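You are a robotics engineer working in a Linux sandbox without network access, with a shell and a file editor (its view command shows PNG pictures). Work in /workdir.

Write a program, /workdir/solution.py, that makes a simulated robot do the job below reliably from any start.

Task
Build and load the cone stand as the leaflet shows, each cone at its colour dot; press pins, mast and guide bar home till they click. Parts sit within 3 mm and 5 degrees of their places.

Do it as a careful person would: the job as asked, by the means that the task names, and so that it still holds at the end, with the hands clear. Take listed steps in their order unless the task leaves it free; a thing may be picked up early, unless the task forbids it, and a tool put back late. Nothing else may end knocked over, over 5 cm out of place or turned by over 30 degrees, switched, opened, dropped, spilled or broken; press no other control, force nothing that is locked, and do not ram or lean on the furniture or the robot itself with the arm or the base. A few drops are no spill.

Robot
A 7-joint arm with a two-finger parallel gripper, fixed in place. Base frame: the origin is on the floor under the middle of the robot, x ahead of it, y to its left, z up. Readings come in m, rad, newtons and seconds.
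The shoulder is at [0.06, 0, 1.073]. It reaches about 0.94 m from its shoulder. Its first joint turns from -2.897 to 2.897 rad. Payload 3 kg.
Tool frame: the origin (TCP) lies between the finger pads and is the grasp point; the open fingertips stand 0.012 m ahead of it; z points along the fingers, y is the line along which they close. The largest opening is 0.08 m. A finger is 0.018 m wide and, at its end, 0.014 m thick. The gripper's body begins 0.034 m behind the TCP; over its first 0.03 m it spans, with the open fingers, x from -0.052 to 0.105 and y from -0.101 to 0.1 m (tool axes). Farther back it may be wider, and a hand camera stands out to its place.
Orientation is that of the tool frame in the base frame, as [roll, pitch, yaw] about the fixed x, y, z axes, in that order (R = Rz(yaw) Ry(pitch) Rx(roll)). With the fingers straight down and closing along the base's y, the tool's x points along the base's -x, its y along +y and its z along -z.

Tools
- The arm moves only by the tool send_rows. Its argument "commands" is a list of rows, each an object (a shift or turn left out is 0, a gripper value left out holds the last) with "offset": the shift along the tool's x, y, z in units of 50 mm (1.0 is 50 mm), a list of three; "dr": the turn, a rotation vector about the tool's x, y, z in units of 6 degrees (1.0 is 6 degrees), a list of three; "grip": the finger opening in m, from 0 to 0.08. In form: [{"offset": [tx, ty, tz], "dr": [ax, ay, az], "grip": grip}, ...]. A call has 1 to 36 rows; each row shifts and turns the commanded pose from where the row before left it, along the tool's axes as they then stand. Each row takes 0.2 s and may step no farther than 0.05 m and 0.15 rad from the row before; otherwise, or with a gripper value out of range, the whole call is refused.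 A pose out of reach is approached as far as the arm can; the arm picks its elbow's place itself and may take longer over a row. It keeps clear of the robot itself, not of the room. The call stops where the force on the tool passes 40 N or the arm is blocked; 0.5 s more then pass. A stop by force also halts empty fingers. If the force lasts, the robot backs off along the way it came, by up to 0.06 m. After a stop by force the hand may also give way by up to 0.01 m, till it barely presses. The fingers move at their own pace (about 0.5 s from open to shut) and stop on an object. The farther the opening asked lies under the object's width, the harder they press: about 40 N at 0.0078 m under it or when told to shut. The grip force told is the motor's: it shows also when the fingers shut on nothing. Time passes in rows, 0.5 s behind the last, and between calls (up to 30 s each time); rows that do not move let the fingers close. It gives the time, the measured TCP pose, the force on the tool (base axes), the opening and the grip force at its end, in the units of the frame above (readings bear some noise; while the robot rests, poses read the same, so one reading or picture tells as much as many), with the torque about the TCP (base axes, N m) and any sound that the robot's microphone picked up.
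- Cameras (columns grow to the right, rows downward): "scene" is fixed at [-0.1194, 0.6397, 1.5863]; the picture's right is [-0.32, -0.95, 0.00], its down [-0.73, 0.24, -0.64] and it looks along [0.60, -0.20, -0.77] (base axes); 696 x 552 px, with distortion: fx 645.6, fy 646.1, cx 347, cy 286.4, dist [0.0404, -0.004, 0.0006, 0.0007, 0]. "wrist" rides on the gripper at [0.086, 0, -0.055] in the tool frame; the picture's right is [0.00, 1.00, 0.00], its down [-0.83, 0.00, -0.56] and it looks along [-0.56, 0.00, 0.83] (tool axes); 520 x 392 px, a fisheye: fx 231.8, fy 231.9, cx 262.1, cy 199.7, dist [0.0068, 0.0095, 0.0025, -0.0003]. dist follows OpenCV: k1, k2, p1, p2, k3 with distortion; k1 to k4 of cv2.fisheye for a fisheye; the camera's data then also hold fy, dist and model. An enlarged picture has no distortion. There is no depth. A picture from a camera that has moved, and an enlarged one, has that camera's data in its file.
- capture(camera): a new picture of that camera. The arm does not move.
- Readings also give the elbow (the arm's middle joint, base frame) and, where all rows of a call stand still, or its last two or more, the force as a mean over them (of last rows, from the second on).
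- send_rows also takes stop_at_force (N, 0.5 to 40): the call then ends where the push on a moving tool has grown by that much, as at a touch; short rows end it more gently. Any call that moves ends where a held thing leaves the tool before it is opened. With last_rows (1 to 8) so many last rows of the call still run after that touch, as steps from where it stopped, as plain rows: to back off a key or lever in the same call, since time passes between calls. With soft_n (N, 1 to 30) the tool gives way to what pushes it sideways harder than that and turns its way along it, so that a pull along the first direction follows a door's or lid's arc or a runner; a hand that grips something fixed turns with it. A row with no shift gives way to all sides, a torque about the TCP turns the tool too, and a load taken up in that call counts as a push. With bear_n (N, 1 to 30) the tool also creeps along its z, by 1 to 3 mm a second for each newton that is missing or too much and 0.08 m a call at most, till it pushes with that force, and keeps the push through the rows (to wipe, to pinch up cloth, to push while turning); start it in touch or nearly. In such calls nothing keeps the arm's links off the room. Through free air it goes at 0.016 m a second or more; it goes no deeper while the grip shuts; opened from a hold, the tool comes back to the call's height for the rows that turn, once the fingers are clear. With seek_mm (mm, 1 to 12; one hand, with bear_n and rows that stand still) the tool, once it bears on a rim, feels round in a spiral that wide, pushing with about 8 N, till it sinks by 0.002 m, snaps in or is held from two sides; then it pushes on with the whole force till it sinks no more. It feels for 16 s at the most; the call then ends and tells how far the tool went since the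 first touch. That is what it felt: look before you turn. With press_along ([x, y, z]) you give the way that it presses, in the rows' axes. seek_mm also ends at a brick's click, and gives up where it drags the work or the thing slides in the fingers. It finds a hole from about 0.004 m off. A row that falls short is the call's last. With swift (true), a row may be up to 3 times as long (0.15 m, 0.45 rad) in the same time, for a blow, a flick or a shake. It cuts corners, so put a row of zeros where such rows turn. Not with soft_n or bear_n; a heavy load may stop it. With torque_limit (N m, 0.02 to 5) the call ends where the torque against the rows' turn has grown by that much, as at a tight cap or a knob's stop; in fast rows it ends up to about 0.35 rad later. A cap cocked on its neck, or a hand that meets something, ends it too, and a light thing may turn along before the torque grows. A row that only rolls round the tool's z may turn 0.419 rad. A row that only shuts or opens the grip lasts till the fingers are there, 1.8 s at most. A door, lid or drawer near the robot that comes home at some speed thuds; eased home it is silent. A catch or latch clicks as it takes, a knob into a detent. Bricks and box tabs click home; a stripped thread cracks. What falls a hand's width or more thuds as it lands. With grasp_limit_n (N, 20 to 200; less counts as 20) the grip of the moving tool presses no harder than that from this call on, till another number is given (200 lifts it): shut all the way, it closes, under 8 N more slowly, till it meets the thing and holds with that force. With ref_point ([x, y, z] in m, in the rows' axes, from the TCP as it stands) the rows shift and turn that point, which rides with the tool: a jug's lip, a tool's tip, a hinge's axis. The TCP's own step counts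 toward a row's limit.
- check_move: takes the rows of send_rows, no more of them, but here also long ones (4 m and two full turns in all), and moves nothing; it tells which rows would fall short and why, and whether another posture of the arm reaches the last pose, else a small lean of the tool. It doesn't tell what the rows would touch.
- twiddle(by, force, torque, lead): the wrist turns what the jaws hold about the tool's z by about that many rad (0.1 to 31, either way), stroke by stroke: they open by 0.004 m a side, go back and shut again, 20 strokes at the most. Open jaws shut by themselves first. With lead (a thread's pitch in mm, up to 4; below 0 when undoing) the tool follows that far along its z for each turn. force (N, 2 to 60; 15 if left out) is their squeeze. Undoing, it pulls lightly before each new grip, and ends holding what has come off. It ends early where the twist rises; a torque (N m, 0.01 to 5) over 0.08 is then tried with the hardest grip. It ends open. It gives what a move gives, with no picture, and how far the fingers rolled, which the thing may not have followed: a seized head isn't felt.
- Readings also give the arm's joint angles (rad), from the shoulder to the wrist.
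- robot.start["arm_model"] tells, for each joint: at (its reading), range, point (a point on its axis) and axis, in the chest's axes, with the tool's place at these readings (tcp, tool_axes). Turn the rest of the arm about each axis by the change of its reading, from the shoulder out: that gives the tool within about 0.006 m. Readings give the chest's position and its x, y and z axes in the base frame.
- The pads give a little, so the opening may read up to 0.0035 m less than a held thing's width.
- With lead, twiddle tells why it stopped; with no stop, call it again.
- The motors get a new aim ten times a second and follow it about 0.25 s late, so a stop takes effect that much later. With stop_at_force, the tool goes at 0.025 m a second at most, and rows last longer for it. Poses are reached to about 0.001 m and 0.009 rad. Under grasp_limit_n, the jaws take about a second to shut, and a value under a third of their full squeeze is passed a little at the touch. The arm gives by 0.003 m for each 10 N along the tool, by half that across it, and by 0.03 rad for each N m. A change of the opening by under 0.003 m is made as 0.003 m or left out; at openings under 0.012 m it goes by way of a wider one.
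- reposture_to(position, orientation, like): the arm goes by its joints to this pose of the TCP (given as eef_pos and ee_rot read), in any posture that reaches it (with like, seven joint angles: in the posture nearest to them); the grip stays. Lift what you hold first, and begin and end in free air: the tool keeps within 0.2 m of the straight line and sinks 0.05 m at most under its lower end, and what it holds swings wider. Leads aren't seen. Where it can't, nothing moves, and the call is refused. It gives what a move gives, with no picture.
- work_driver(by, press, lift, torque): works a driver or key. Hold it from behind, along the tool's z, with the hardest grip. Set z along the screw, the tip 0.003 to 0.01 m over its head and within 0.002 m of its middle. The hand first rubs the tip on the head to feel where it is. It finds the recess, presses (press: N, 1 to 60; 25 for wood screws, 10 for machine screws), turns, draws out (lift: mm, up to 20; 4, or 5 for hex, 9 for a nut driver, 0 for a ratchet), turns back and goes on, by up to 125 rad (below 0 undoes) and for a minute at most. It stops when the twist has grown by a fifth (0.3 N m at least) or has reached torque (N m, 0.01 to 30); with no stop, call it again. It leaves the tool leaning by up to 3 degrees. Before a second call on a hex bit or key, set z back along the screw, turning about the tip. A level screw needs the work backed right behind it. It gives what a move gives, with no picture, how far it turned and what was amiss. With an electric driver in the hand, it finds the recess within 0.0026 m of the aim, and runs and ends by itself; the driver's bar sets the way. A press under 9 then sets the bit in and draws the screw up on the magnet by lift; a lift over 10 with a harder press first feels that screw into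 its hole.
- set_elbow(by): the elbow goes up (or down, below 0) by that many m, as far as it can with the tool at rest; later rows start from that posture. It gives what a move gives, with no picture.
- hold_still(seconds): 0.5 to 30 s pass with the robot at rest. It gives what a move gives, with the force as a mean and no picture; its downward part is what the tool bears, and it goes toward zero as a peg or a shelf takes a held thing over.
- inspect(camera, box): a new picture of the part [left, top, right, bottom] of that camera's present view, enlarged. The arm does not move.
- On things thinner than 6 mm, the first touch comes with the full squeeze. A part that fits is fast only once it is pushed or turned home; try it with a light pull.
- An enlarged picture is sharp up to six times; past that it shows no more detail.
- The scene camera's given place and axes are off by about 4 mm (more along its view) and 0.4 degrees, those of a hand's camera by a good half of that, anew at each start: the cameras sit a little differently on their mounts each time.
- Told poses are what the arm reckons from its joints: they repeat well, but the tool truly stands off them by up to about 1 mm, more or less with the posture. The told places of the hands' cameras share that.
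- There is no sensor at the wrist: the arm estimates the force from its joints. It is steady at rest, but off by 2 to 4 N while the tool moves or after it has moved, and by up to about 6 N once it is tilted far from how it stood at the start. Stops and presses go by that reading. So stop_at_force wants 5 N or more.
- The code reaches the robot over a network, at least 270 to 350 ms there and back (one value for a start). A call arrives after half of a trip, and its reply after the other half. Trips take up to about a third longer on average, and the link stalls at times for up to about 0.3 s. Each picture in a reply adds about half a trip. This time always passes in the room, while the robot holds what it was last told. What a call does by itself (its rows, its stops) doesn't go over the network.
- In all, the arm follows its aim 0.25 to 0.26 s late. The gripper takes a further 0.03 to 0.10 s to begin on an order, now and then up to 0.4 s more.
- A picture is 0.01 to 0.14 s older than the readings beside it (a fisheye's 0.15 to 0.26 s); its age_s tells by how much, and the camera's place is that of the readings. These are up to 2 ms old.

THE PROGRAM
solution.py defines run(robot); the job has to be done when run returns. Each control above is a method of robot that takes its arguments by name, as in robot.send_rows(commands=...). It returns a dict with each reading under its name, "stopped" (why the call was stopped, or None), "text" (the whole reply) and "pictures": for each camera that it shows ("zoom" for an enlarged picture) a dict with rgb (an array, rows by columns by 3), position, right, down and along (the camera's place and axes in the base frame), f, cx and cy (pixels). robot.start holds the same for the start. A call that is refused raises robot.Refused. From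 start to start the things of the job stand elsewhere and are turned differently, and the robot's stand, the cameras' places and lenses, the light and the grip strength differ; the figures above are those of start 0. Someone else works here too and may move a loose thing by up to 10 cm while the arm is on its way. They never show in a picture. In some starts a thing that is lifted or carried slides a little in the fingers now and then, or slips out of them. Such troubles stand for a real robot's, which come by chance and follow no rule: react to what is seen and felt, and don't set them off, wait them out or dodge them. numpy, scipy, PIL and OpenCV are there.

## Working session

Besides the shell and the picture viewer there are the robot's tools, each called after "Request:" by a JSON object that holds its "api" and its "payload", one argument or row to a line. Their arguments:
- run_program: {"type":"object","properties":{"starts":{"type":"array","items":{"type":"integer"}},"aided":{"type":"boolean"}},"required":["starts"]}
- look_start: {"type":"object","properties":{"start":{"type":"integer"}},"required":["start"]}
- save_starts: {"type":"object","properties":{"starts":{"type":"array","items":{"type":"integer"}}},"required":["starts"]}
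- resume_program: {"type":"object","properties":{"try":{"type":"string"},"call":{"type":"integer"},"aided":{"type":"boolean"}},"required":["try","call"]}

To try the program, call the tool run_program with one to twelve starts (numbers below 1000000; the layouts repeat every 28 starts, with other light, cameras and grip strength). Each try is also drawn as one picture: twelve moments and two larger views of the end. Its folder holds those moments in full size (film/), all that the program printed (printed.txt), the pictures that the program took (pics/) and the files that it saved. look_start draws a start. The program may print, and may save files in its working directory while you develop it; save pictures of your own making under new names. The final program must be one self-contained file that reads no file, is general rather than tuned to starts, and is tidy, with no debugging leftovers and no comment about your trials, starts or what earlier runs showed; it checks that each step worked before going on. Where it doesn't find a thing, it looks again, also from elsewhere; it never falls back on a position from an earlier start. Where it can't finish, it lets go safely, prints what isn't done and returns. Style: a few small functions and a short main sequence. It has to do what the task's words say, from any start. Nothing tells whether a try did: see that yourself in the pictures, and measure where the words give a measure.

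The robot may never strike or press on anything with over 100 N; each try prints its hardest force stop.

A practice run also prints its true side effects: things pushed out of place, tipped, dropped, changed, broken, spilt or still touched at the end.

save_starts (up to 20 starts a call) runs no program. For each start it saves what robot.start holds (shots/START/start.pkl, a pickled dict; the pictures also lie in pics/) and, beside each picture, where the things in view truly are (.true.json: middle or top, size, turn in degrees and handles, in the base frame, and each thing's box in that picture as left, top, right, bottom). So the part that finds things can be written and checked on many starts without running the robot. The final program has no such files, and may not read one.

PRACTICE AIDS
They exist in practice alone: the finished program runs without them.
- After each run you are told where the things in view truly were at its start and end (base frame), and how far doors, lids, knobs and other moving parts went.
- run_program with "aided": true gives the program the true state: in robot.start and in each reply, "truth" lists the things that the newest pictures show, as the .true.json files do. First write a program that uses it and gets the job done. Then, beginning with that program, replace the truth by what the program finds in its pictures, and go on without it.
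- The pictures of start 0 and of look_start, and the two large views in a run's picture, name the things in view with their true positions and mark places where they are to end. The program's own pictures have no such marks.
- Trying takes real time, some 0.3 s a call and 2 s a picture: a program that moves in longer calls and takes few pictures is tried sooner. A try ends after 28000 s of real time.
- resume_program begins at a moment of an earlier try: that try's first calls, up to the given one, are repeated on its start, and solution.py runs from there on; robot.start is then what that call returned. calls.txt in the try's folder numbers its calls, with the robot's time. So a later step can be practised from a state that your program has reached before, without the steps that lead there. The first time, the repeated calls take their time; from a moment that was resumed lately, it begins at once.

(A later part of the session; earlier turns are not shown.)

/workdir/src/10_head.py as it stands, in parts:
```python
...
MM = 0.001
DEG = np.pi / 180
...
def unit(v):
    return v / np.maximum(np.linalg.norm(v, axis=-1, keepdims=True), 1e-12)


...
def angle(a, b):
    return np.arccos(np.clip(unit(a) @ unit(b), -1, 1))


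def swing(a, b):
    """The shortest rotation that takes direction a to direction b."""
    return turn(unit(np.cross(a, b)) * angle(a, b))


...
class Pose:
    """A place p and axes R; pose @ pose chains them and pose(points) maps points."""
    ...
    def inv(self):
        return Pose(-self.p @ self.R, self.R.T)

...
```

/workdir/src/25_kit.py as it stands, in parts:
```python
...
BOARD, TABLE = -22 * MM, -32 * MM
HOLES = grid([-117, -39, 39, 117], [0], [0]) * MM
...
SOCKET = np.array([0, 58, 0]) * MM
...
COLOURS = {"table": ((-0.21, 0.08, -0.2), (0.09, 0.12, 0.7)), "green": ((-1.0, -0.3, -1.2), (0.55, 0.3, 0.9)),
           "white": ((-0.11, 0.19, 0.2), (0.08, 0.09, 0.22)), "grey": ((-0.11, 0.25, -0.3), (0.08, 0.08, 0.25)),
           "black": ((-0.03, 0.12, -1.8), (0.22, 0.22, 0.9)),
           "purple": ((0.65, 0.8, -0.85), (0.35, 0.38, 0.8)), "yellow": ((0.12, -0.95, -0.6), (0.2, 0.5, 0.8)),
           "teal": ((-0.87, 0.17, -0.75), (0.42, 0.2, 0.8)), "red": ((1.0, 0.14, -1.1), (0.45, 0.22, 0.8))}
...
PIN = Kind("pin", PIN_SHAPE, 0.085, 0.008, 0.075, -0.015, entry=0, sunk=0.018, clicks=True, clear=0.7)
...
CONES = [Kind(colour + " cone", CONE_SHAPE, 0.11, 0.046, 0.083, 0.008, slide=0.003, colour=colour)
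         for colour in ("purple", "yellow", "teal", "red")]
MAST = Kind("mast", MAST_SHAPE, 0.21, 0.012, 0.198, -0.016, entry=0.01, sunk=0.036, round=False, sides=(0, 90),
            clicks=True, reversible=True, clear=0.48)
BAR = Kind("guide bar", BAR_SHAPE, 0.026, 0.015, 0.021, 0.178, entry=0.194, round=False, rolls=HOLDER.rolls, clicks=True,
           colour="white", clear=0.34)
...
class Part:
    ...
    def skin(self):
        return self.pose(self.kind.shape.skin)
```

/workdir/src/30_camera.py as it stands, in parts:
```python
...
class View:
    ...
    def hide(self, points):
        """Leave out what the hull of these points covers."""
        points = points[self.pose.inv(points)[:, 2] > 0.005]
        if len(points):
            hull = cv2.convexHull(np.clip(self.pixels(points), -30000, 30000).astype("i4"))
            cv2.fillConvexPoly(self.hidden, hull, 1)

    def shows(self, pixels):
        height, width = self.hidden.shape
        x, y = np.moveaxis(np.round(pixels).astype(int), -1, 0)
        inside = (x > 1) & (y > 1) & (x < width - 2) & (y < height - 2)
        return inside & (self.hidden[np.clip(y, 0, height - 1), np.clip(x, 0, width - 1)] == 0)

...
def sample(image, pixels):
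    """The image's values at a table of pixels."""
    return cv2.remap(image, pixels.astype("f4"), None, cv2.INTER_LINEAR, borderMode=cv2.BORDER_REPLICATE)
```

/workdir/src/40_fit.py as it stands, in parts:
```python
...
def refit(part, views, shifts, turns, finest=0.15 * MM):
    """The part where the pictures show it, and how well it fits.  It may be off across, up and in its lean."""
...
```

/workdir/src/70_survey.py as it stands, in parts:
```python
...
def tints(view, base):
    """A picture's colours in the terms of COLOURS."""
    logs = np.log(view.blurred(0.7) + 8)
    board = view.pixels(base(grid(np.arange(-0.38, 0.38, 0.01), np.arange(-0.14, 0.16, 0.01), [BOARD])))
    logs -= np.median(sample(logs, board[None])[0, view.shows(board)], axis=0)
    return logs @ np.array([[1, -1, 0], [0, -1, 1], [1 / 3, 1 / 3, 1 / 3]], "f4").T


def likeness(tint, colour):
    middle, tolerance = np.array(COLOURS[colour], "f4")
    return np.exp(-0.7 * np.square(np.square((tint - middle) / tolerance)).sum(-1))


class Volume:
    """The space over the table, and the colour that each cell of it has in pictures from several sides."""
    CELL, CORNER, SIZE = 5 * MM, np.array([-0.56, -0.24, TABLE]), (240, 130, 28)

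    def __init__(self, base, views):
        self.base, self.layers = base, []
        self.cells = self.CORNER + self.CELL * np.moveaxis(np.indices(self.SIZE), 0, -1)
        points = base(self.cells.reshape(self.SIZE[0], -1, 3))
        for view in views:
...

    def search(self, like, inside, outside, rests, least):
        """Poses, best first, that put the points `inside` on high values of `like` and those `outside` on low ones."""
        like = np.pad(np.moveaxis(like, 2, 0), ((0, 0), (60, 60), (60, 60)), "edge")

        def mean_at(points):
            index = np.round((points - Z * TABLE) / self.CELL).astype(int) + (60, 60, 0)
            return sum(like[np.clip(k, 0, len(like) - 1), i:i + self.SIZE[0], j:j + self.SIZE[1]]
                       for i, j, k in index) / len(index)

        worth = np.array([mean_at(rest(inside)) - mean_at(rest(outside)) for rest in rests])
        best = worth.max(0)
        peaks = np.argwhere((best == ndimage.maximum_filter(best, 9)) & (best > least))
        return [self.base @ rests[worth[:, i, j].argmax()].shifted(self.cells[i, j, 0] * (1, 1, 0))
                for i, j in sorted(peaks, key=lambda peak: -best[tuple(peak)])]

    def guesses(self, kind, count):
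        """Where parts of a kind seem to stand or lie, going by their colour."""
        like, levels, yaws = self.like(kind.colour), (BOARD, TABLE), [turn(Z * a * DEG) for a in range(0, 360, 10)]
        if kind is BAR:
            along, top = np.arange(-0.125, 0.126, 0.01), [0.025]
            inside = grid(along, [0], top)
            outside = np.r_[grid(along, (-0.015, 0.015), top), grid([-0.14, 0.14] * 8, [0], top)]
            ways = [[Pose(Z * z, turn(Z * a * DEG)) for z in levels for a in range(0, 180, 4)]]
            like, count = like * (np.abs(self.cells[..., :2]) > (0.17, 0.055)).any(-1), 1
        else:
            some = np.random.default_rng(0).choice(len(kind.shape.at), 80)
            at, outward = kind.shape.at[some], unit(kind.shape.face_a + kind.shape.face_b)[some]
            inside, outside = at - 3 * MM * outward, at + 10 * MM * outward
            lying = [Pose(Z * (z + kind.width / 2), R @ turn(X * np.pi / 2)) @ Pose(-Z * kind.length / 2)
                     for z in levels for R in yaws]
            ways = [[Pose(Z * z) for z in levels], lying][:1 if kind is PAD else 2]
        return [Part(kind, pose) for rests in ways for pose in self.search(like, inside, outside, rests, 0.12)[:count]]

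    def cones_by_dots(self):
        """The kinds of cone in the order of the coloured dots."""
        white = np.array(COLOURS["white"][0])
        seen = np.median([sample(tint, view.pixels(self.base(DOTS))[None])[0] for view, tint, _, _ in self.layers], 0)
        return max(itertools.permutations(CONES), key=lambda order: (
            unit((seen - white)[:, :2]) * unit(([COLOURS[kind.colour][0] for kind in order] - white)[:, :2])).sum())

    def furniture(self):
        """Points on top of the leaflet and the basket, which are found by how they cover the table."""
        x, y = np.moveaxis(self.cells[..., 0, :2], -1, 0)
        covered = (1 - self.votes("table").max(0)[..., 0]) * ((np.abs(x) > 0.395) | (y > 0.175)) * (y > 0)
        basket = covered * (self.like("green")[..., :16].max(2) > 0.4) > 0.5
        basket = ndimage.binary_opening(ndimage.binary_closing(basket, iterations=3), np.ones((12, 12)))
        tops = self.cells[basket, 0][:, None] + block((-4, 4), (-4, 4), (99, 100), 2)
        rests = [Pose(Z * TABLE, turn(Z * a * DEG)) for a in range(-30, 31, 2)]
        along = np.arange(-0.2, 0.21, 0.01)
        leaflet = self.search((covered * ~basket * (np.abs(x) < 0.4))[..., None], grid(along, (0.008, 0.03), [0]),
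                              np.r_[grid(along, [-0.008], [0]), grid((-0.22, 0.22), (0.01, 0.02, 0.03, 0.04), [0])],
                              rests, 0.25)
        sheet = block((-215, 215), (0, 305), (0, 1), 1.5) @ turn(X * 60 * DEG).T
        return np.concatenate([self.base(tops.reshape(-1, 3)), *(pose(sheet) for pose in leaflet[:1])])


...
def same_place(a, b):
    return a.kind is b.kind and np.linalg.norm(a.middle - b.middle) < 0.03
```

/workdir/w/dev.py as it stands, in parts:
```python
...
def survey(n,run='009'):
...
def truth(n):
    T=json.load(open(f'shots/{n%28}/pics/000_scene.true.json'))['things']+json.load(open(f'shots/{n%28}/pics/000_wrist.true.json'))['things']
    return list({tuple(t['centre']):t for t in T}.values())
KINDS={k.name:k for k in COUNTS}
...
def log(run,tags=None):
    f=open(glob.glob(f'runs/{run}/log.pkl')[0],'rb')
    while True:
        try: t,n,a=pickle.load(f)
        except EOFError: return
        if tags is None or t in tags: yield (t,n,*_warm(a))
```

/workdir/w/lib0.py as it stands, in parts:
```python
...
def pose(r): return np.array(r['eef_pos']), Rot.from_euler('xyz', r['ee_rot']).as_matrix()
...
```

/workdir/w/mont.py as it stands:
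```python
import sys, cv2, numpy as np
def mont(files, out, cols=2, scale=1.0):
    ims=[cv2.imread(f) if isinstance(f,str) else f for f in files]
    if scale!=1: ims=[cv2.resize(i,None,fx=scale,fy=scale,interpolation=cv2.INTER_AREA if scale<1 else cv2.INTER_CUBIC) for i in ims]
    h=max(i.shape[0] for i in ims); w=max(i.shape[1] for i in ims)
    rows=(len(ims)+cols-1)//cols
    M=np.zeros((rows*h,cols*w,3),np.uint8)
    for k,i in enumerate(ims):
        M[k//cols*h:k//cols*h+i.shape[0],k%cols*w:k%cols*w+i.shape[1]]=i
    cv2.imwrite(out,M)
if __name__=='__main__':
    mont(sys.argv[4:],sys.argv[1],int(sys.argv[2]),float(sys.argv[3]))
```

View /workdir/w/a.png

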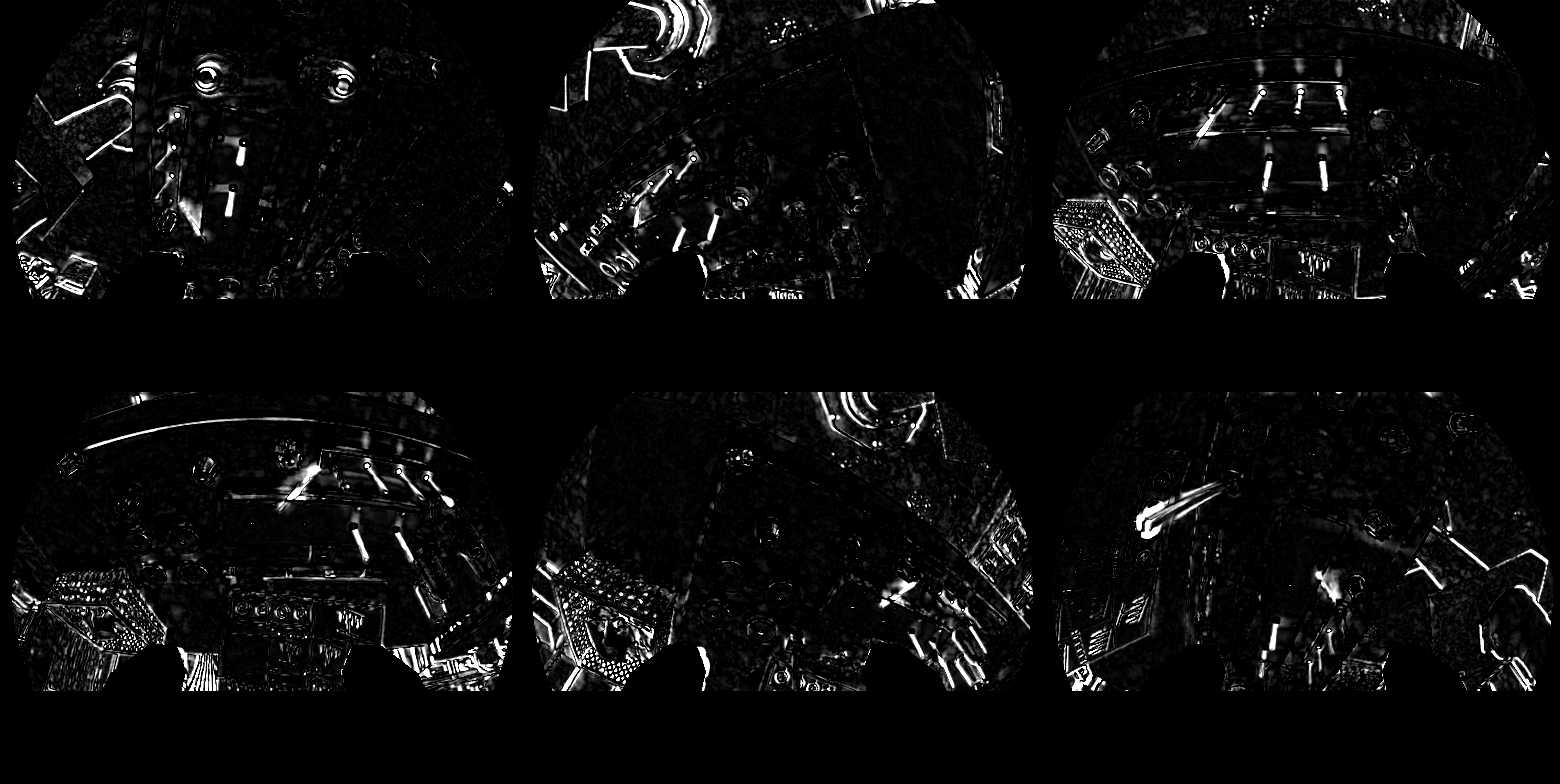

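```bash
cd /workdir; cp -r src old/src_016; python3 - <<'E'
import re
s=open('src/70_survey.py').read()
old=s[s.index("class Volume:"):s.index("    def search(self, like")]
new='''def novelty(now, before):
    """How surely each pixel has changed between the tints of two pictures from one place."""
    around = np.ones((3, 3))
    change = np.maximum(np.maximum(now - cv2.dilate(before, around), cv2.erode(before, around) - now), 0)
    return cv2.GaussianBlur(np.minimum(np.linalg.norm(change * np.float32([12, 12, 6]), axis=-1), 1), (0, 0), 0.8)


def in_and_out(kind, count=80):
    """Points just inside a part and points a little outside it."""
    some = np.random.default_rng(0).choice(len(kind.shape.at), count)
    at, outward = kind.shape.at[some], unit(kind.shape.face_a + kind.shape.face_b)[some]
    return at - 3 * MM * outward, at + 10 * MM * outward


class Volume:
    """The space over the table, and how each cell of it looks in pictures from several sides."""
    CELL, CORNER, SIZE = 5 * MM, np.array([-0.56, -0.24, TABLE]), (240, 130, 28)

    def __init__(self, base, views):
        self.base, self.views, self.tints = base, views, [tints(view, base) for view in views]
        self.cells = self.CORNER + self.CELL * np.moveaxis(np.indices(self.SIZE), 0, -1)
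        points = base(self.cells.reshape(self.SIZE[0], -1, 3))
        self.pixels = [view.pixels(points).astype("f4") for view in views]
        self.weights = np.float32([view.shows(pixels) * 0.3 / np.linalg.norm(points - view.pose.p, axis=-1)
                                   for view, pixels in zip(views, self.pixels)]).reshape(-1, *self.SIZE)

    def votes(self, images):
        return np.reshape([sample(*pair) for pair in zip(images, self.pixels)], self.weights.shape) * (self.weights > 0)

    def poll(self, images, doubt=0.3):
        return (self.votes(images) * self.weights).sum(0) / (doubt + self.weights.sum(0))

    def likeness(self, colour):
        middle, tolerance = np.float32(COLOURS[colour])
        return [np.exp(-0.7 * np.square(np.square((tint - middle) / tolerance)).sum(-1)) for tint in self.tints]

'''
s=s.replace(old,new)
s=s.replace(s[s.index("def likeness(tint, colour):"):s.index("def novelty")],"")
s=s.replace("like, levels, yaws = self.like(kind.colour),","like, levels, yaws = self.poll(self.likeness(kind.colour)),")
s=s.replace('''            some = np.random.default_rng(0).choice(len(kind.shape.at), 80)
            at, outward = kind.shape.at[some], unit(kind.shape.face_a + kind.shape.face_b)[some]
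            inside, outside = at - 3 * MM * outward, at + 10 * MM * outward
''','''            inside, outside = in_and_out(kind)
''')
s=s.replace("for view, tint, _, _ in self.layers]","for view, tint in zip(self.views, self.tints)]")
s=s.replace('self.votes("table")','self.votes(self.likeness("table"))').replace('self.like("green")','self.poll(self.likeness("green"))')
s=s.replace('''    def cones_by_dots(self):''','''    def strays(self, kind, before, count):
        """Where parts of a kind seem to lie at any angle, going by their colour and by what is new since `before`."""
        images = np.array([novelty(*pair) for pair in zip(self.tints, before)])
        like = self.poll((0.3 + 0.7 * images) * self.likeness(kind.colour) if kind.colour else images, 1)
        middle, random = kind.shape.skin.mean(0), np.random.default_rng(0)
        probes = np.concatenate(in_and_out(kind, 40)) - middle

        def worth(p, R):
            index = (np.einsum("nij,kj->ink", R.as_matrix(), probes) + (p - self.CORNER).T[..., None]) / self.CELL
            return ndimage.map_coordinates(like, index, order=1) @ np.repeat([1, -1], 40) / 40

        odds = np.maximum(like - 0.2, 1e-9).astype(float).ravel() ** 3
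        p, R = random.choice(self.cells.reshape(-1, 3), 40000, p=odds / odds.sum()), Rotation.random(40000, random)
        best = np.argsort(-worth(p, R))[:1000]
        p, R = p[best], R[best]
        for scale in np.geomspace(8, 1, 80) * MM:
            sway = random.normal(size=p.shape) * scale / np.maximum(np.linalg.norm(np.cross(probes[:, None], np.eye(3)), axis=2).max(0), 0.01)
            q, S = p + R.apply(random.normal(size=p.shape) * scale * (0.5 + probes.std(0) / probes.std(0).max())), R * Rotation.from_rotvec(sway)
            better = (worth(q, S) > worth(p, R))[:, None]
            p, R = np.where(better, q, p), Rotation.from_quat(np.where(better, S.as_quat(), R.as_quat()))
        found, W = [], worth(p, R)
        for i in np.argsort(-W):
            part = Part(kind, self.base @ Pose(p[i], R[i].as_matrix()) @ Pose(-middle))
            if not any(same_place(part, other) for other in found):
                found.append(part); part.worth = W[i]
        return found[:count]

    def cones_by_dots(self):''')
open('src/70_survey.py','w').write(s)
E
cat >> w/dev.py <<'E'
def realign(old,view):
    """an old picture as if taken from the place of a new one (for logs whose stations differ)"""
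    rows, cols = np.indices(view.hidden.shape)
    flat=(np.stack([cols,rows],-1)-view.centre)/view.f
    t=np.linalg.norm(flat,axis=-1,keepdims=True)
    ray=np.concatenate([np.sinc(t/np.pi)*flat,np.cos(t)],-1)@view.pose.R.T
    pts=view.pose.p+ray*np.clip((0.76-view.pose.p[2])/np.minimum(ray[...,2:],-0.2),0,1)
    return lambda im: sample(im,np.stack([cols,rows],-1)+old.pixels(pts)-view.pixels(pts))
def true_at(run,n,base):
    T={}
    for t,m,s in log(run,['truth']):
        if n-13<=m<=n:
            for th in eval(s): T[th['name'],tuple(np.round(np.array(th['centre'])/0.004))]=th
    return [(th['name'],base.inv(th['centre'])*1e3,th.get('tilt')) for th in T.values()]
def fitted_at(run,n): return [b for t,m,v,a,b in log(run,['check']) if m<=n]
E
cat > w/t32.py <<'E'
exec(open('w/dev.py').read())
np.set_printoptions(precision=0)
for run,kn in (('016_start32','pin'),('016_start29','pin'),('016_start35','red cone'),('016_start34','holder')):
    S=list(log(run,['survey'])); base=S[0][3]; n,views=S[1][1:3]; kind=KINDS[kn]
    before=[realign(o,v)(tints(o,base)) for o,v in zip(S[0][2],views)]
    for p in fitted_at(run,n):
        for v in views: v.hide(p.skin)
    t0=time.time(); vol=Volume(base,views); G=vol.strays(kind,before,5)
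    print(run,'%.1fs'%(time.time()-t0),[(c,t) for nm,c,t in true_at(run,n,base) if kn.split()[-1]==nm.split()[-1] ])
    for g in G:
        f,q=refit(g,views,(4,4),(6,6),0.4*MM)
        print('   %.2f'%g.worth,base.inv(g.middle)*1e3,round(angle(g.pose.axis,Z)/DEG),'-> %.2f'%q,base.inv(f.middle)*1e3,round(angle(f.pose.axis,Z)/DEG))
E
python3 w/t32.py
```

```text
016_start32 2.0s [(array([-117.,    0.,   28.]), 0), (array([-39.,   1.,  28.]), 1), (array([ 53., -58.,  -3.]), 70), (array([  15., -101.,   21.]), 0)]
   0.45 [ 53. -56. -29.] 88 -> 0.08 [ 55. -59. -26.] 92
   0.39 [-419. -190.   62.] 156 -> 0.27 [-423. -191.   64.] 153
   0.38 [-271. -236.   64.] 169 -> 0.09 [-271. -236.   67.] 160
   0.34 [-135. -100.   18.] 5 -> 0.04 [-133.  -98.   20.] 10
   0.34 [ -35. -101.   18.] 3 -> 0.06 [-34. -98.  15.] 11
016_start29 1.9s [(array([-117.,   -0.,   27.]), 1), (array([-39.,   0.,  27.]), 1), (array([ -34., -105.,   21.]), 5), (array([  15., -101.,   20.]), 0)]
   0.39 [-136. -101.   16.] 1 -> 0.03 [-132.  -97.   21.] 11
   0.36 [ -85. -102.   19.] 3 -> 0.03 [-81. -97.  22.] 10
   0.34 [-420. -187.   66.] 23 -> 0.21 [-427. -184.   69.] 16
   0.31 [-436. -192.   31.] 156 -> 0.14 [-441. -185.   32.] 155
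   0.30 [-101. -104.  -25.] 98 -> 0.11 [-105. -110.  -26.] 102
016_start35 1.9s [(array([-115.,    0.,   62.]), 0), (array([-307.,  150.,   32.]), 0), (array([41.,  0., 62.]), 0), (array([-377.,   35.,   32.]), 1), (array([-165.,   90.,    2.]), 95), (array([-165.,  113.,   -0.]), 95)]
   0.33 [-170.  119.   -3.] 72 -> 0.13 [-170.  121.   -4.] 61
   0.32 [-191.  106.   15.] 146 -> 0.06 [-193.  110.   15.] 143
   0.28 [-152.   99.   12.] 140 -> 0.10 [-155.   94.   18.] 137
   0.26 [-184.   82.   34.] 47 -> 0.06 [-180.   82.   38.] 46
   0.25 [-199.  132.  -10.] 95 -> 0.05 [-194.  129.   -2.] 94
016_start34 1.9s [(array([38., -1., 27.]), 0), (array([-118.,   -1.,   27.]), 0), (array([166., -96.,  -3.]), 0), (array([-40.,  -0.,  27.]), 0), (array([167., -94.,  -3.]), 0)]
   0.32 [-265. -227.   84.] 163 -> 0.07 [-265. -225.   84.] 159
   0.29 [167. -94. -12.] 12 -> 0.41 [168. -94.  -2.] 1
```

```bash
cd /workdir; python3 - <<'E'
s=open('src/70_survey.py').read()
old=s[s.index("    def strays(self"):s.index("    def cones_by_dots")]
new='''    def rods(self, kind, before, count):
        """Where thin parts of a kind seem to lie at any angle, going by the streaks that are new since `before`."""
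        images = [streaks(now) * novelty(now, then)[..., None] * (view.hidden == 0)[..., None]
                  for now, then, view in zip(self.tints, before, self.views)]
        skin, random = kind.shape.skin, np.random.default_rng(0)
        length, own = np.ptp(skin, axis=0).max(), np.eye(3)[np.ptp(skin, axis=0).argmax()]

        def worth(middles, ways):
            line, total = middles[:, None] + ways[:, None] * np.linspace(-0.5, 0.5, 13)[:, None] * length, 0
            for view, image in zip(self.views, images):
                pixels = view.pixels(line)
                x, y = np.moveaxis(unit(np.diff(pixels, axis=1)), -1, 0)
                total += (sample(image, (pixels[:, 1:] + pixels[:, :-1]) / 2) * np.dstack([y * y - x * x, -2 * x * y])).sum(-1)
            return np.sqrt(np.maximum(total, 0) / len(images)).mean(1)

        odds = self.poll([np.linalg.norm(image, axis=-1) for image in images], 1).astype(float).ravel() ** 5
        middles = self.base(random.choice(self.cells.reshape(-1, 3), 30000, p=odds / odds.sum()))
        ways = unit(random.normal(size=middles.shape))
        for keep, scale in zip(np.geomspace(2000, 200, 60).astype(int), np.geomspace(6, 1, 60) * MM):
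            values = worth(middles, ways)
            best = np.argsort(-values)[:keep]
            middles, ways, values = middles[best], ways[best], values[best]
            moved = middles + scale * (random.normal(size=ways.shape) + 3 * ways * random.normal(size=(keep, 1)))
            turned = unit(ways + random.normal(size=ways.shape) * 2 * scale / length)
            better = worth(moved, turned) > values
            middles[better], ways[better] = moved[better], turned[better]
        found = []
        for middle, way, w in zip(middles, ways, values):
            part = Part(kind, Pose(middle, swing(own, way)) @ Pose(-skin.mean(0)))
            if not any(same_place(part, other) for other in found):
                found.append(part); part.worth = w
        return found[:count]

'''
s=s.replace(old,new)
s=s.replace('''def in_and_out(''','''def streaks(tint):
    """How clearly and which way a picture is streaked at each pixel: a vector at twice the angle of the slope."""
    y, x = np.gradient(tint[..., 2])
    across, diagonal, total = (cv2.GaussianBlur(one, (0, 0), 1.5) for one in (x * x - y * y, 2 * x * y, x * x + y * y))
    return np.dstack([across, diagonal]) / (total[..., None] + 0.05 ** 2)


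def in_and_out(''')
open('src/70_survey.py','w').write(s)
E
cat > w/t32.py <<'E'
exec(open('w/dev.py').read())
np.set_printoptions(precision=0)
for run,kn in (('016_start32','pin'),('016_start29','pin'),('016_start35','red cone')):
    S=list(log(run,['survey'])); base=S[0][3]; n,views=S[1][1:3]; kind=KINDS[kn]
    before=[realign(o,v)(tints(o,base)) for o,v in zip(S[0][2],views)]
    for p in fitted_at(run,n):
        for v in views: v.hide(p.skin)
    t0=time.time(); vol=Volume(base,views); G=vol.rods(kind,before,5) if kind is PIN else vol.guesses(kind,3)
    print(run,'%.1fs'%(time.time()-t0),[(c,t) for nm,c,t in true_at(run,n,base) if kn.split()[-1]==nm.split()[-1] ])
    for g in G:
        f,q=refit(g,views,(4,4),(6,6),0.4*MM)
        print('   %.2f'%getattr(g,'worth',0),base.inv(g.middle)*1e3,round(angle(g.pose.axis,Z)/DEG),'-> %.2f'%q,base.inv(f.middle)*1e3,round(angle(f.pose.axis,Z)/DEG))
E
python3 w/t32.py
```

```text
016_start32 1.8s [(array([-117.,    0.,   28.]), 0), (array([-39.,   1.,  28.]), 1), (array([ 53., -58.,  -3.]), 70), (array([  15., -101.,   21.]), 0)]
   0.74 [ 49. -60.  -6.] 115 -> 0.15 [ 53. -59.  -3.] 108
016_start29 1.7s [(array([-117.,   -0.,   27.]), 1), (array([-39.,   0.,  27.]), 1), (array([ -34., -105.,   21.]), 5), (array([  15., -101.,   20.]), 0)]
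   0.57 [ -99. -110.   -8.] 92 -> 0.14 [-103. -117.  -10.] 101
016_start35 0.7s [(array([-115.,    0.,   62.]), 0), (array([-307.,  150.,   32.]), 0), (array([41.,  0., 62.]), 0), (array([-377.,   35.,   32.]), 1), (array([-165.,   90.,    2.]), 95), (array([-165.,  113.,   -0.]), 95)]
   0.00 [-190.  115.   23.] 0 -> 0.06 [-189.  118.   26.] 1
   0.00 [-160.   90.   23.] 0 -> 0.04 [-161.   91.   17.] 6
   0.00 [-170.  115.    1.] 90 -> 0.08 [-163.  115.    1.] 87
```

```bash
cd /workdir; ls shots runs | head -80 | tr '\n' ' '; cat w/t17.py | head -30; python3 - <<'E'
exec(open('w/dev.py').read())
V,base,mount,err,S=survey(5)
print(list(V))
for t in truth(5): print(t['name'],np.round(base.inv(t['centre'])*1e3),t.get('tilt'))
print('shoulder',np.round(base.inv(np.array([0.06,0,1.073]))*1e3))
im=cv2.imread('shots/5/pics/000_scene.png')
mont([im]+[v.rgb[...,::-1] for k,v in V.items() if v.model=='fisheye'][-1:],'w/a.png',2,1)
E
```

```text
runs: 002_start0 003_start0 004_start0 005_start0 006_start0 007_start1 007_start12 008_start0 009_start28 009_start29 009_start30 009_start31 009_start33 009_start36 009_start37 009_start40 009_start41 010_start28 011_start28 012_start31 012_start56 013_start28 014_start31 014_start56 015_start31 016_start28 016_start29 016_start30 016_start32 016_start34 016_start35  shots: 0 1 10 11 12 13 2 3 4 5 6 7 8 9 exec(open('w/dev.py').read())
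start=pickle.load(open('shots/0/start.pkl','rb')); J=Joints(start)
_route=route
def route(J,rel,a,b,body):
    try: return _route(J,rel,a,b,body)
    except Trouble:
        print('NO ROUTE',[(np.round(rel.base.inv(x.p)*1e3),round(yaw_of((rel.base.inv@x).R)/DEG),round(angle(x.axis,-Z)/DEG)) for x in (a,b)])
        for x in (a,b): print([J.solve([x.shifted(Z*h)])[0][0] for h in np.arange(0,.3,.03)],J.solve([x])[1])
        return [a,b]
for n in map(int,sys.argv[1:]):
    V,base,mount,err,S=survey(n); vs=[V[f'fish{i}'] for i in range(6)]
    class R: pass
    r=R(); r.start=start; b=Bench(r); b.base=base; vol=Volume(base,vs); b.furniture,b.cones=vol.furniture(),vol.cones_by_dots()
    note=lambda *a:None
    b.take_stock(vol,vs); print(n,len(b.loose),[k.colour for k in b.cones])
    pose=b.arm.pose; steps=b.steps(); steps.insert(3,None)
    for step in steps:
      if step is None:
        later=[*steps[4],*steps[5]]; bar=[p for p in b.loose if p.kind is BAR][0]; t0=time.time()
        print('   direct',plan_grasp(J,b.relief(later),bar,steps[6][0].pose).cost); step=[Part(BAR,free_spot(b.relief(later),BAR))]; print('   spot',base.inv(step[0].pose.p)*1e3,yaw_of((base.inv@step[0].pose).R)/DEG,time.time()-t0); park=True
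      else: park=False
      while step:
        t0=time.time(); rel=b.relief()
        plans=[(plan_grasp(J,rel,p,t.pose),p,t) for t in {t.kind:t for t in step[::-1]}.values() for p in b.loose if p.kind is t.kind]
        g,p,t=min(plans,key=lambda x:x[0].cost); step=[x for x in step if x is not t]
        if g.pose is None: print('  NONE',t.kind.name,base.inv(p.pose.p)*1e3); continue
        end=min(p.ends,key=lambda e:np.linalg.norm(e(Z*t.kind.grip)-g.pose.p)+0.01*e.axis@g.pose.axis)
        load=squared(Part(t.kind,g.pose.inv@end)); r1=route(J,rel,pose,g.pose,hand(.08)); b.loose.remove(p); rel=b.relief()
        q=plan_release(J,rel,load,t.pose); r2=route(J,rel,g.pose,q.pose,np.r_[hand(t.kind.width),load.skin]); pose=q.pose; (b.loose if park else b.fitted).append(t)
        d=lambda c:f'c{c.cost:.2f} yaw{yaw_of((base.inv@c.pose).R)/DEG:.0f} tilt{angle(c.pose.axis,-Z)/DEG:.0f} roll{np.arcsin(c.pose.R[2,1])/DEG:.0f} up{c.rise*1e3:.0f}'Traceback (most recent call last):
  File "<stdin>", line 2, in <module>
  File "<string>", line 16, in survey
FileNotFoundError: [Errno 2] No such file or directory: 'runs/009_start5/log.pkl'
```

View /workdir/w/a.png

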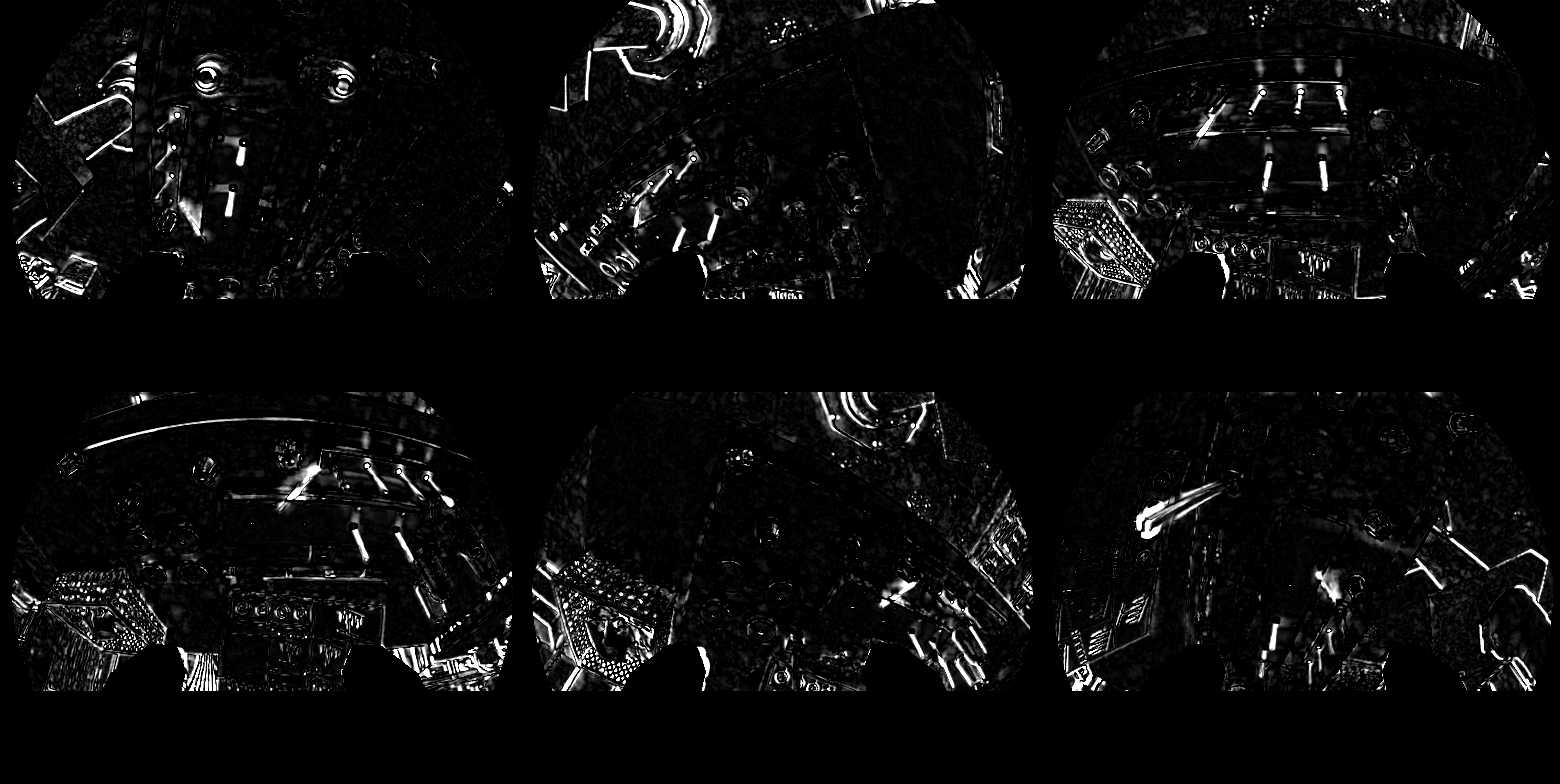

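```bash
cd /workdir; python3 - <<'E'
exec(open('w/dev.py').read())
V,base,mount,err,S=survey(33)
for t in truth(5):
    if 'pin' not in t['name'] and 'pad' not in t['name']: print(t['name'],np.round(base.inv(t['centre'])*1e3),t.get('tilt'))
print('shoulder',np.round(base.inv(np.array([0.06,0,1.073]))*1e3))
mont([V['fish3'].rgb[...,::-1],V['fish5'].rgb[...,::-1]],'w/a.png',2,1.3)
E
```

```text
cone holder [148. -94.  -4.] 0
overlock cone [-289. -131.   31.] 0
cone holder [165. 167.  -4.] 0
overlock cone [-235.   72.   31.] 0
cone holder [233. -67.  -4.] 0
overlock cone [-247.  -22.   31.] 0
cone holder [  62. -108.   -4.] 0
overlock cone [-327.   14.   31.] 0
shoulder [  97. -645.  300.]
```

View /workdir/w/a.png

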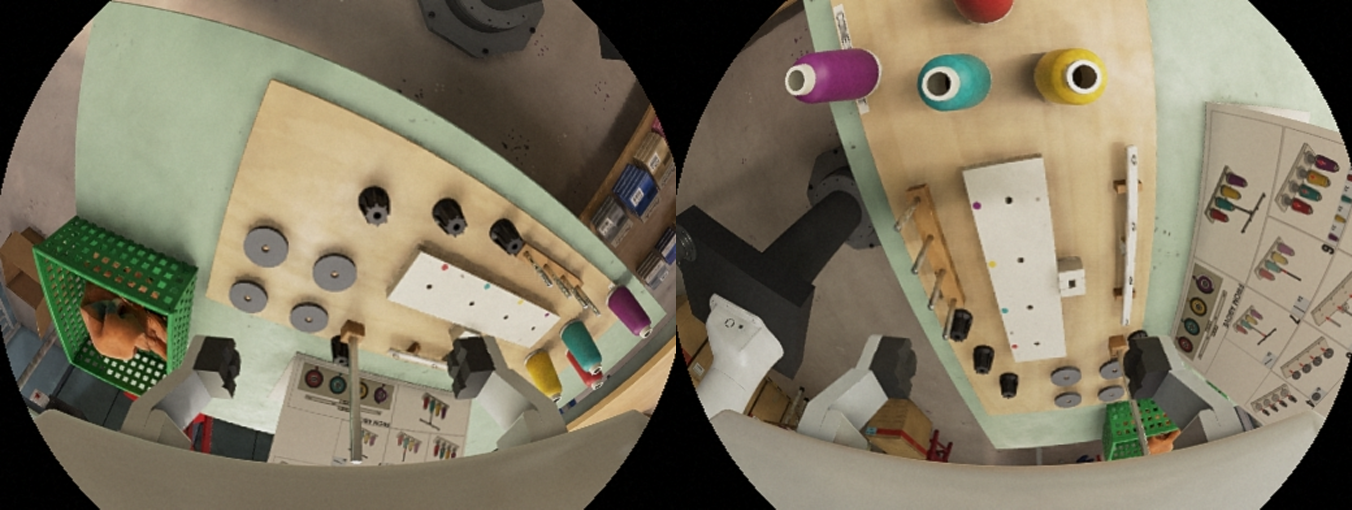

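```bash
cd /workdir; ls runs/016_start30; cat > w/acc.py <<'E'
# acc.py PREFIX : true offsets of the fitted parts against what check saw
exec(open('w/dev.py').read())
np.set_printoptions(precision=1,suppress=True)
for pre in sys.argv[1:]:
  for d in sorted(glob.glob(f'runs/{pre}*')):
    run=d[5:]; base=next(log(run,['survey']))[3]; TR=[(n,eval(s)) for t,n,s in log(run,['truth'])]
    pins={}; out=[]
    for t,n,v,tg,seen in log(run,['check']):
        near=[th for m,T in TR if m>=n for th in T if tg.kind.name.split()[-1]==th['name'].split()[-1] and np.linalg.norm(np.array(th['centre'])-tg.middle)<0.012]
        if not near: continue
        c=base.inv(near[0]['centre'])*1e3; post=np.r_[HOLES,[SOCKET]][np.linalg.norm(np.r_[HOLES,[SOCKET]][:,:2]*1e3-c[:2],axis=1).argmin()]*1e3
        if tg.kind is PIN: pins[tuple(post)]=c[:2]-post[:2]
        off=np.mean(list(pins.values()),0) if pins else 0
        if tg.kind in CONES or tg.kind in (BAR,MAST): out.append(f"{tg.kind.name[:3]} true{c[:2]-post[:2]-off} z{c[2]:.0f} t{near[0].get('tilt')} saw{(base.inv(seen.middle)*1e3-post)[:2]} {angle(seen.pose.axis,Z)/DEG:.1f}")
    print(run,*out,sep='\n   ')
E
python3 w/acc.py 014_ 016_start30 016_start34; grep -h -e "CHOOSE" -e check -e down runs/016_start30/notes.txt | tail -21 | cut -c1-150
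```

```text
calls.txt
film
film.png
log.pkl
notes.txt
pics
printed.txt
solution.py
014_start31
   tea true[-0.1  0.3] z63 t0 saw[-0.1  0.8] 0.7
   pur true[-0.4 -1.7] z63 t0 saw[-0.2 -1.4] 0.7
   yel true[0.1 0.4] z63 t0 saw[-0.3  0.5] 0.6
   red true[0.4 1. ] z63 t0 saw[-0.2  1.6] 0.7
014_start56
   pur true[-0.  0.] z62 t0 saw[-0.2  0.8] 0.5
   tea true[0.2 0.7] z62 t0 saw[-0.3  0.9] 0.5
   yel true[ 0.5 -0.7] z62 t0 saw[0.2 0.1] 0.5
   red true[0.  0.7] z62 t0 saw[-0.6  1. ] 0.5
016_start30
   yel true[-0.6  0. ] z61 t0 saw[-0.6  0.5] 0.2
   pur true[-0.4  0.1] z61 t0 saw[-0.3 -0. ] 0.2
   tea true[-0.8  1.4] z61 t0 saw[-0.2  1.3] 0.3
   red true[ 0.4 -0.1] z61 t0 saw[-0.5  0.1] 0.3
016_start34
   yel true[-1.7  0.4] z62 t0 saw[-1.5  1. ] 0.5
   pur true[-0.7  1.1] z62 t0 saw[-1.5  1.9] 0.4
   tea true[ 0.2 -0.4] z62 t0 saw[0.1 0.6] 0.6
   red true[0.7 1.8] z62 t0 saw[0.3 1.7] 0.5
[208] down 8.7 of 8.4 [-0.   0.1] [0.3 0. ] [0.6, -1.0, -0.3] False 105 10
[211] check q 0.47 [ 0.1 -0.6  0.7] [ 0.2 -0.5 57.3]
[211] CHOOSE guide bar [-28.5 135.2 -22. ] cost 0.18 rise 0 180 0
[222] CHOOSE yellow cone [-259.6   82.1  -22. ] cost 0.00 rise 0 120 0
[233] down -1.3 of 0.0 [-0.4 -0.5] [-0.2  0.1] [0.2, 0.3, -1.5] False 105 1
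[236] check q 0.67 [-0.1 -0.1 -0.1] [-0.1  0.2 57.3]
[236] CHOOSE purple cone [-356.2  -24.5  -22. ] cost 0.01 rise 0 135 0
[248] down -0.1 of 0.0 [0.1 0.4] [ 0.9 -0.2] [0.4, -0.8, 3.0] False 135 0
[251] check q 0.70 [ 0.6 -0.6 -0.2] [-0.2  0.1 57.3]
[251] CHOOSE teal cone [-305.3 -125.7  -22. ] cost 0.02 rise 0 135 0
[260] down -1.3 of 0.0 [0.4 0.1] [-0.4  0.6] [-0.4, -1.5, 0.9] False 135 1
[263] check q 0.67 [-0.1  0.5 -0.2] [-0.2  0.1 57.3]
[263] CHOOSE red cone [-358.4   77.7  -22. ] cost 0.08 rise 0 120 0
[274] down -0.6 of 0.0 [0.3 0.1] [-0.3 -0. ] [0.4, -0.3, 2.2] False 45 0
[277] check q 0.71 [-0.8 -0.8 -0.3] [ 0.3  0.1 57.3]
[277] CHOOSE mast [166.3 128.9 -21.7] cost 0.00 rise 0 90 0
[291] down 1.7 of 0.0 [1.3 0. ] [0.4 1.2] [-0.8, -0.3, -0.6] False 90 1
[298] check q 0.65 [-0.2 -0.2  0.3] [ 0.  -0.1 57.3]
[298] CHOOSE guide bar [220.7 -80.4 -23.9] cost 0.59 rise 0 0 0
[313] down 0.8 of 0.0 [-0.1 -0.4] [2.9 0. ] [0.0, 0.4, 1.3] False -180 1
[322] check q 0.37 [0.8 0.1 0.2] [ 0.3  0.1 57.3]
```

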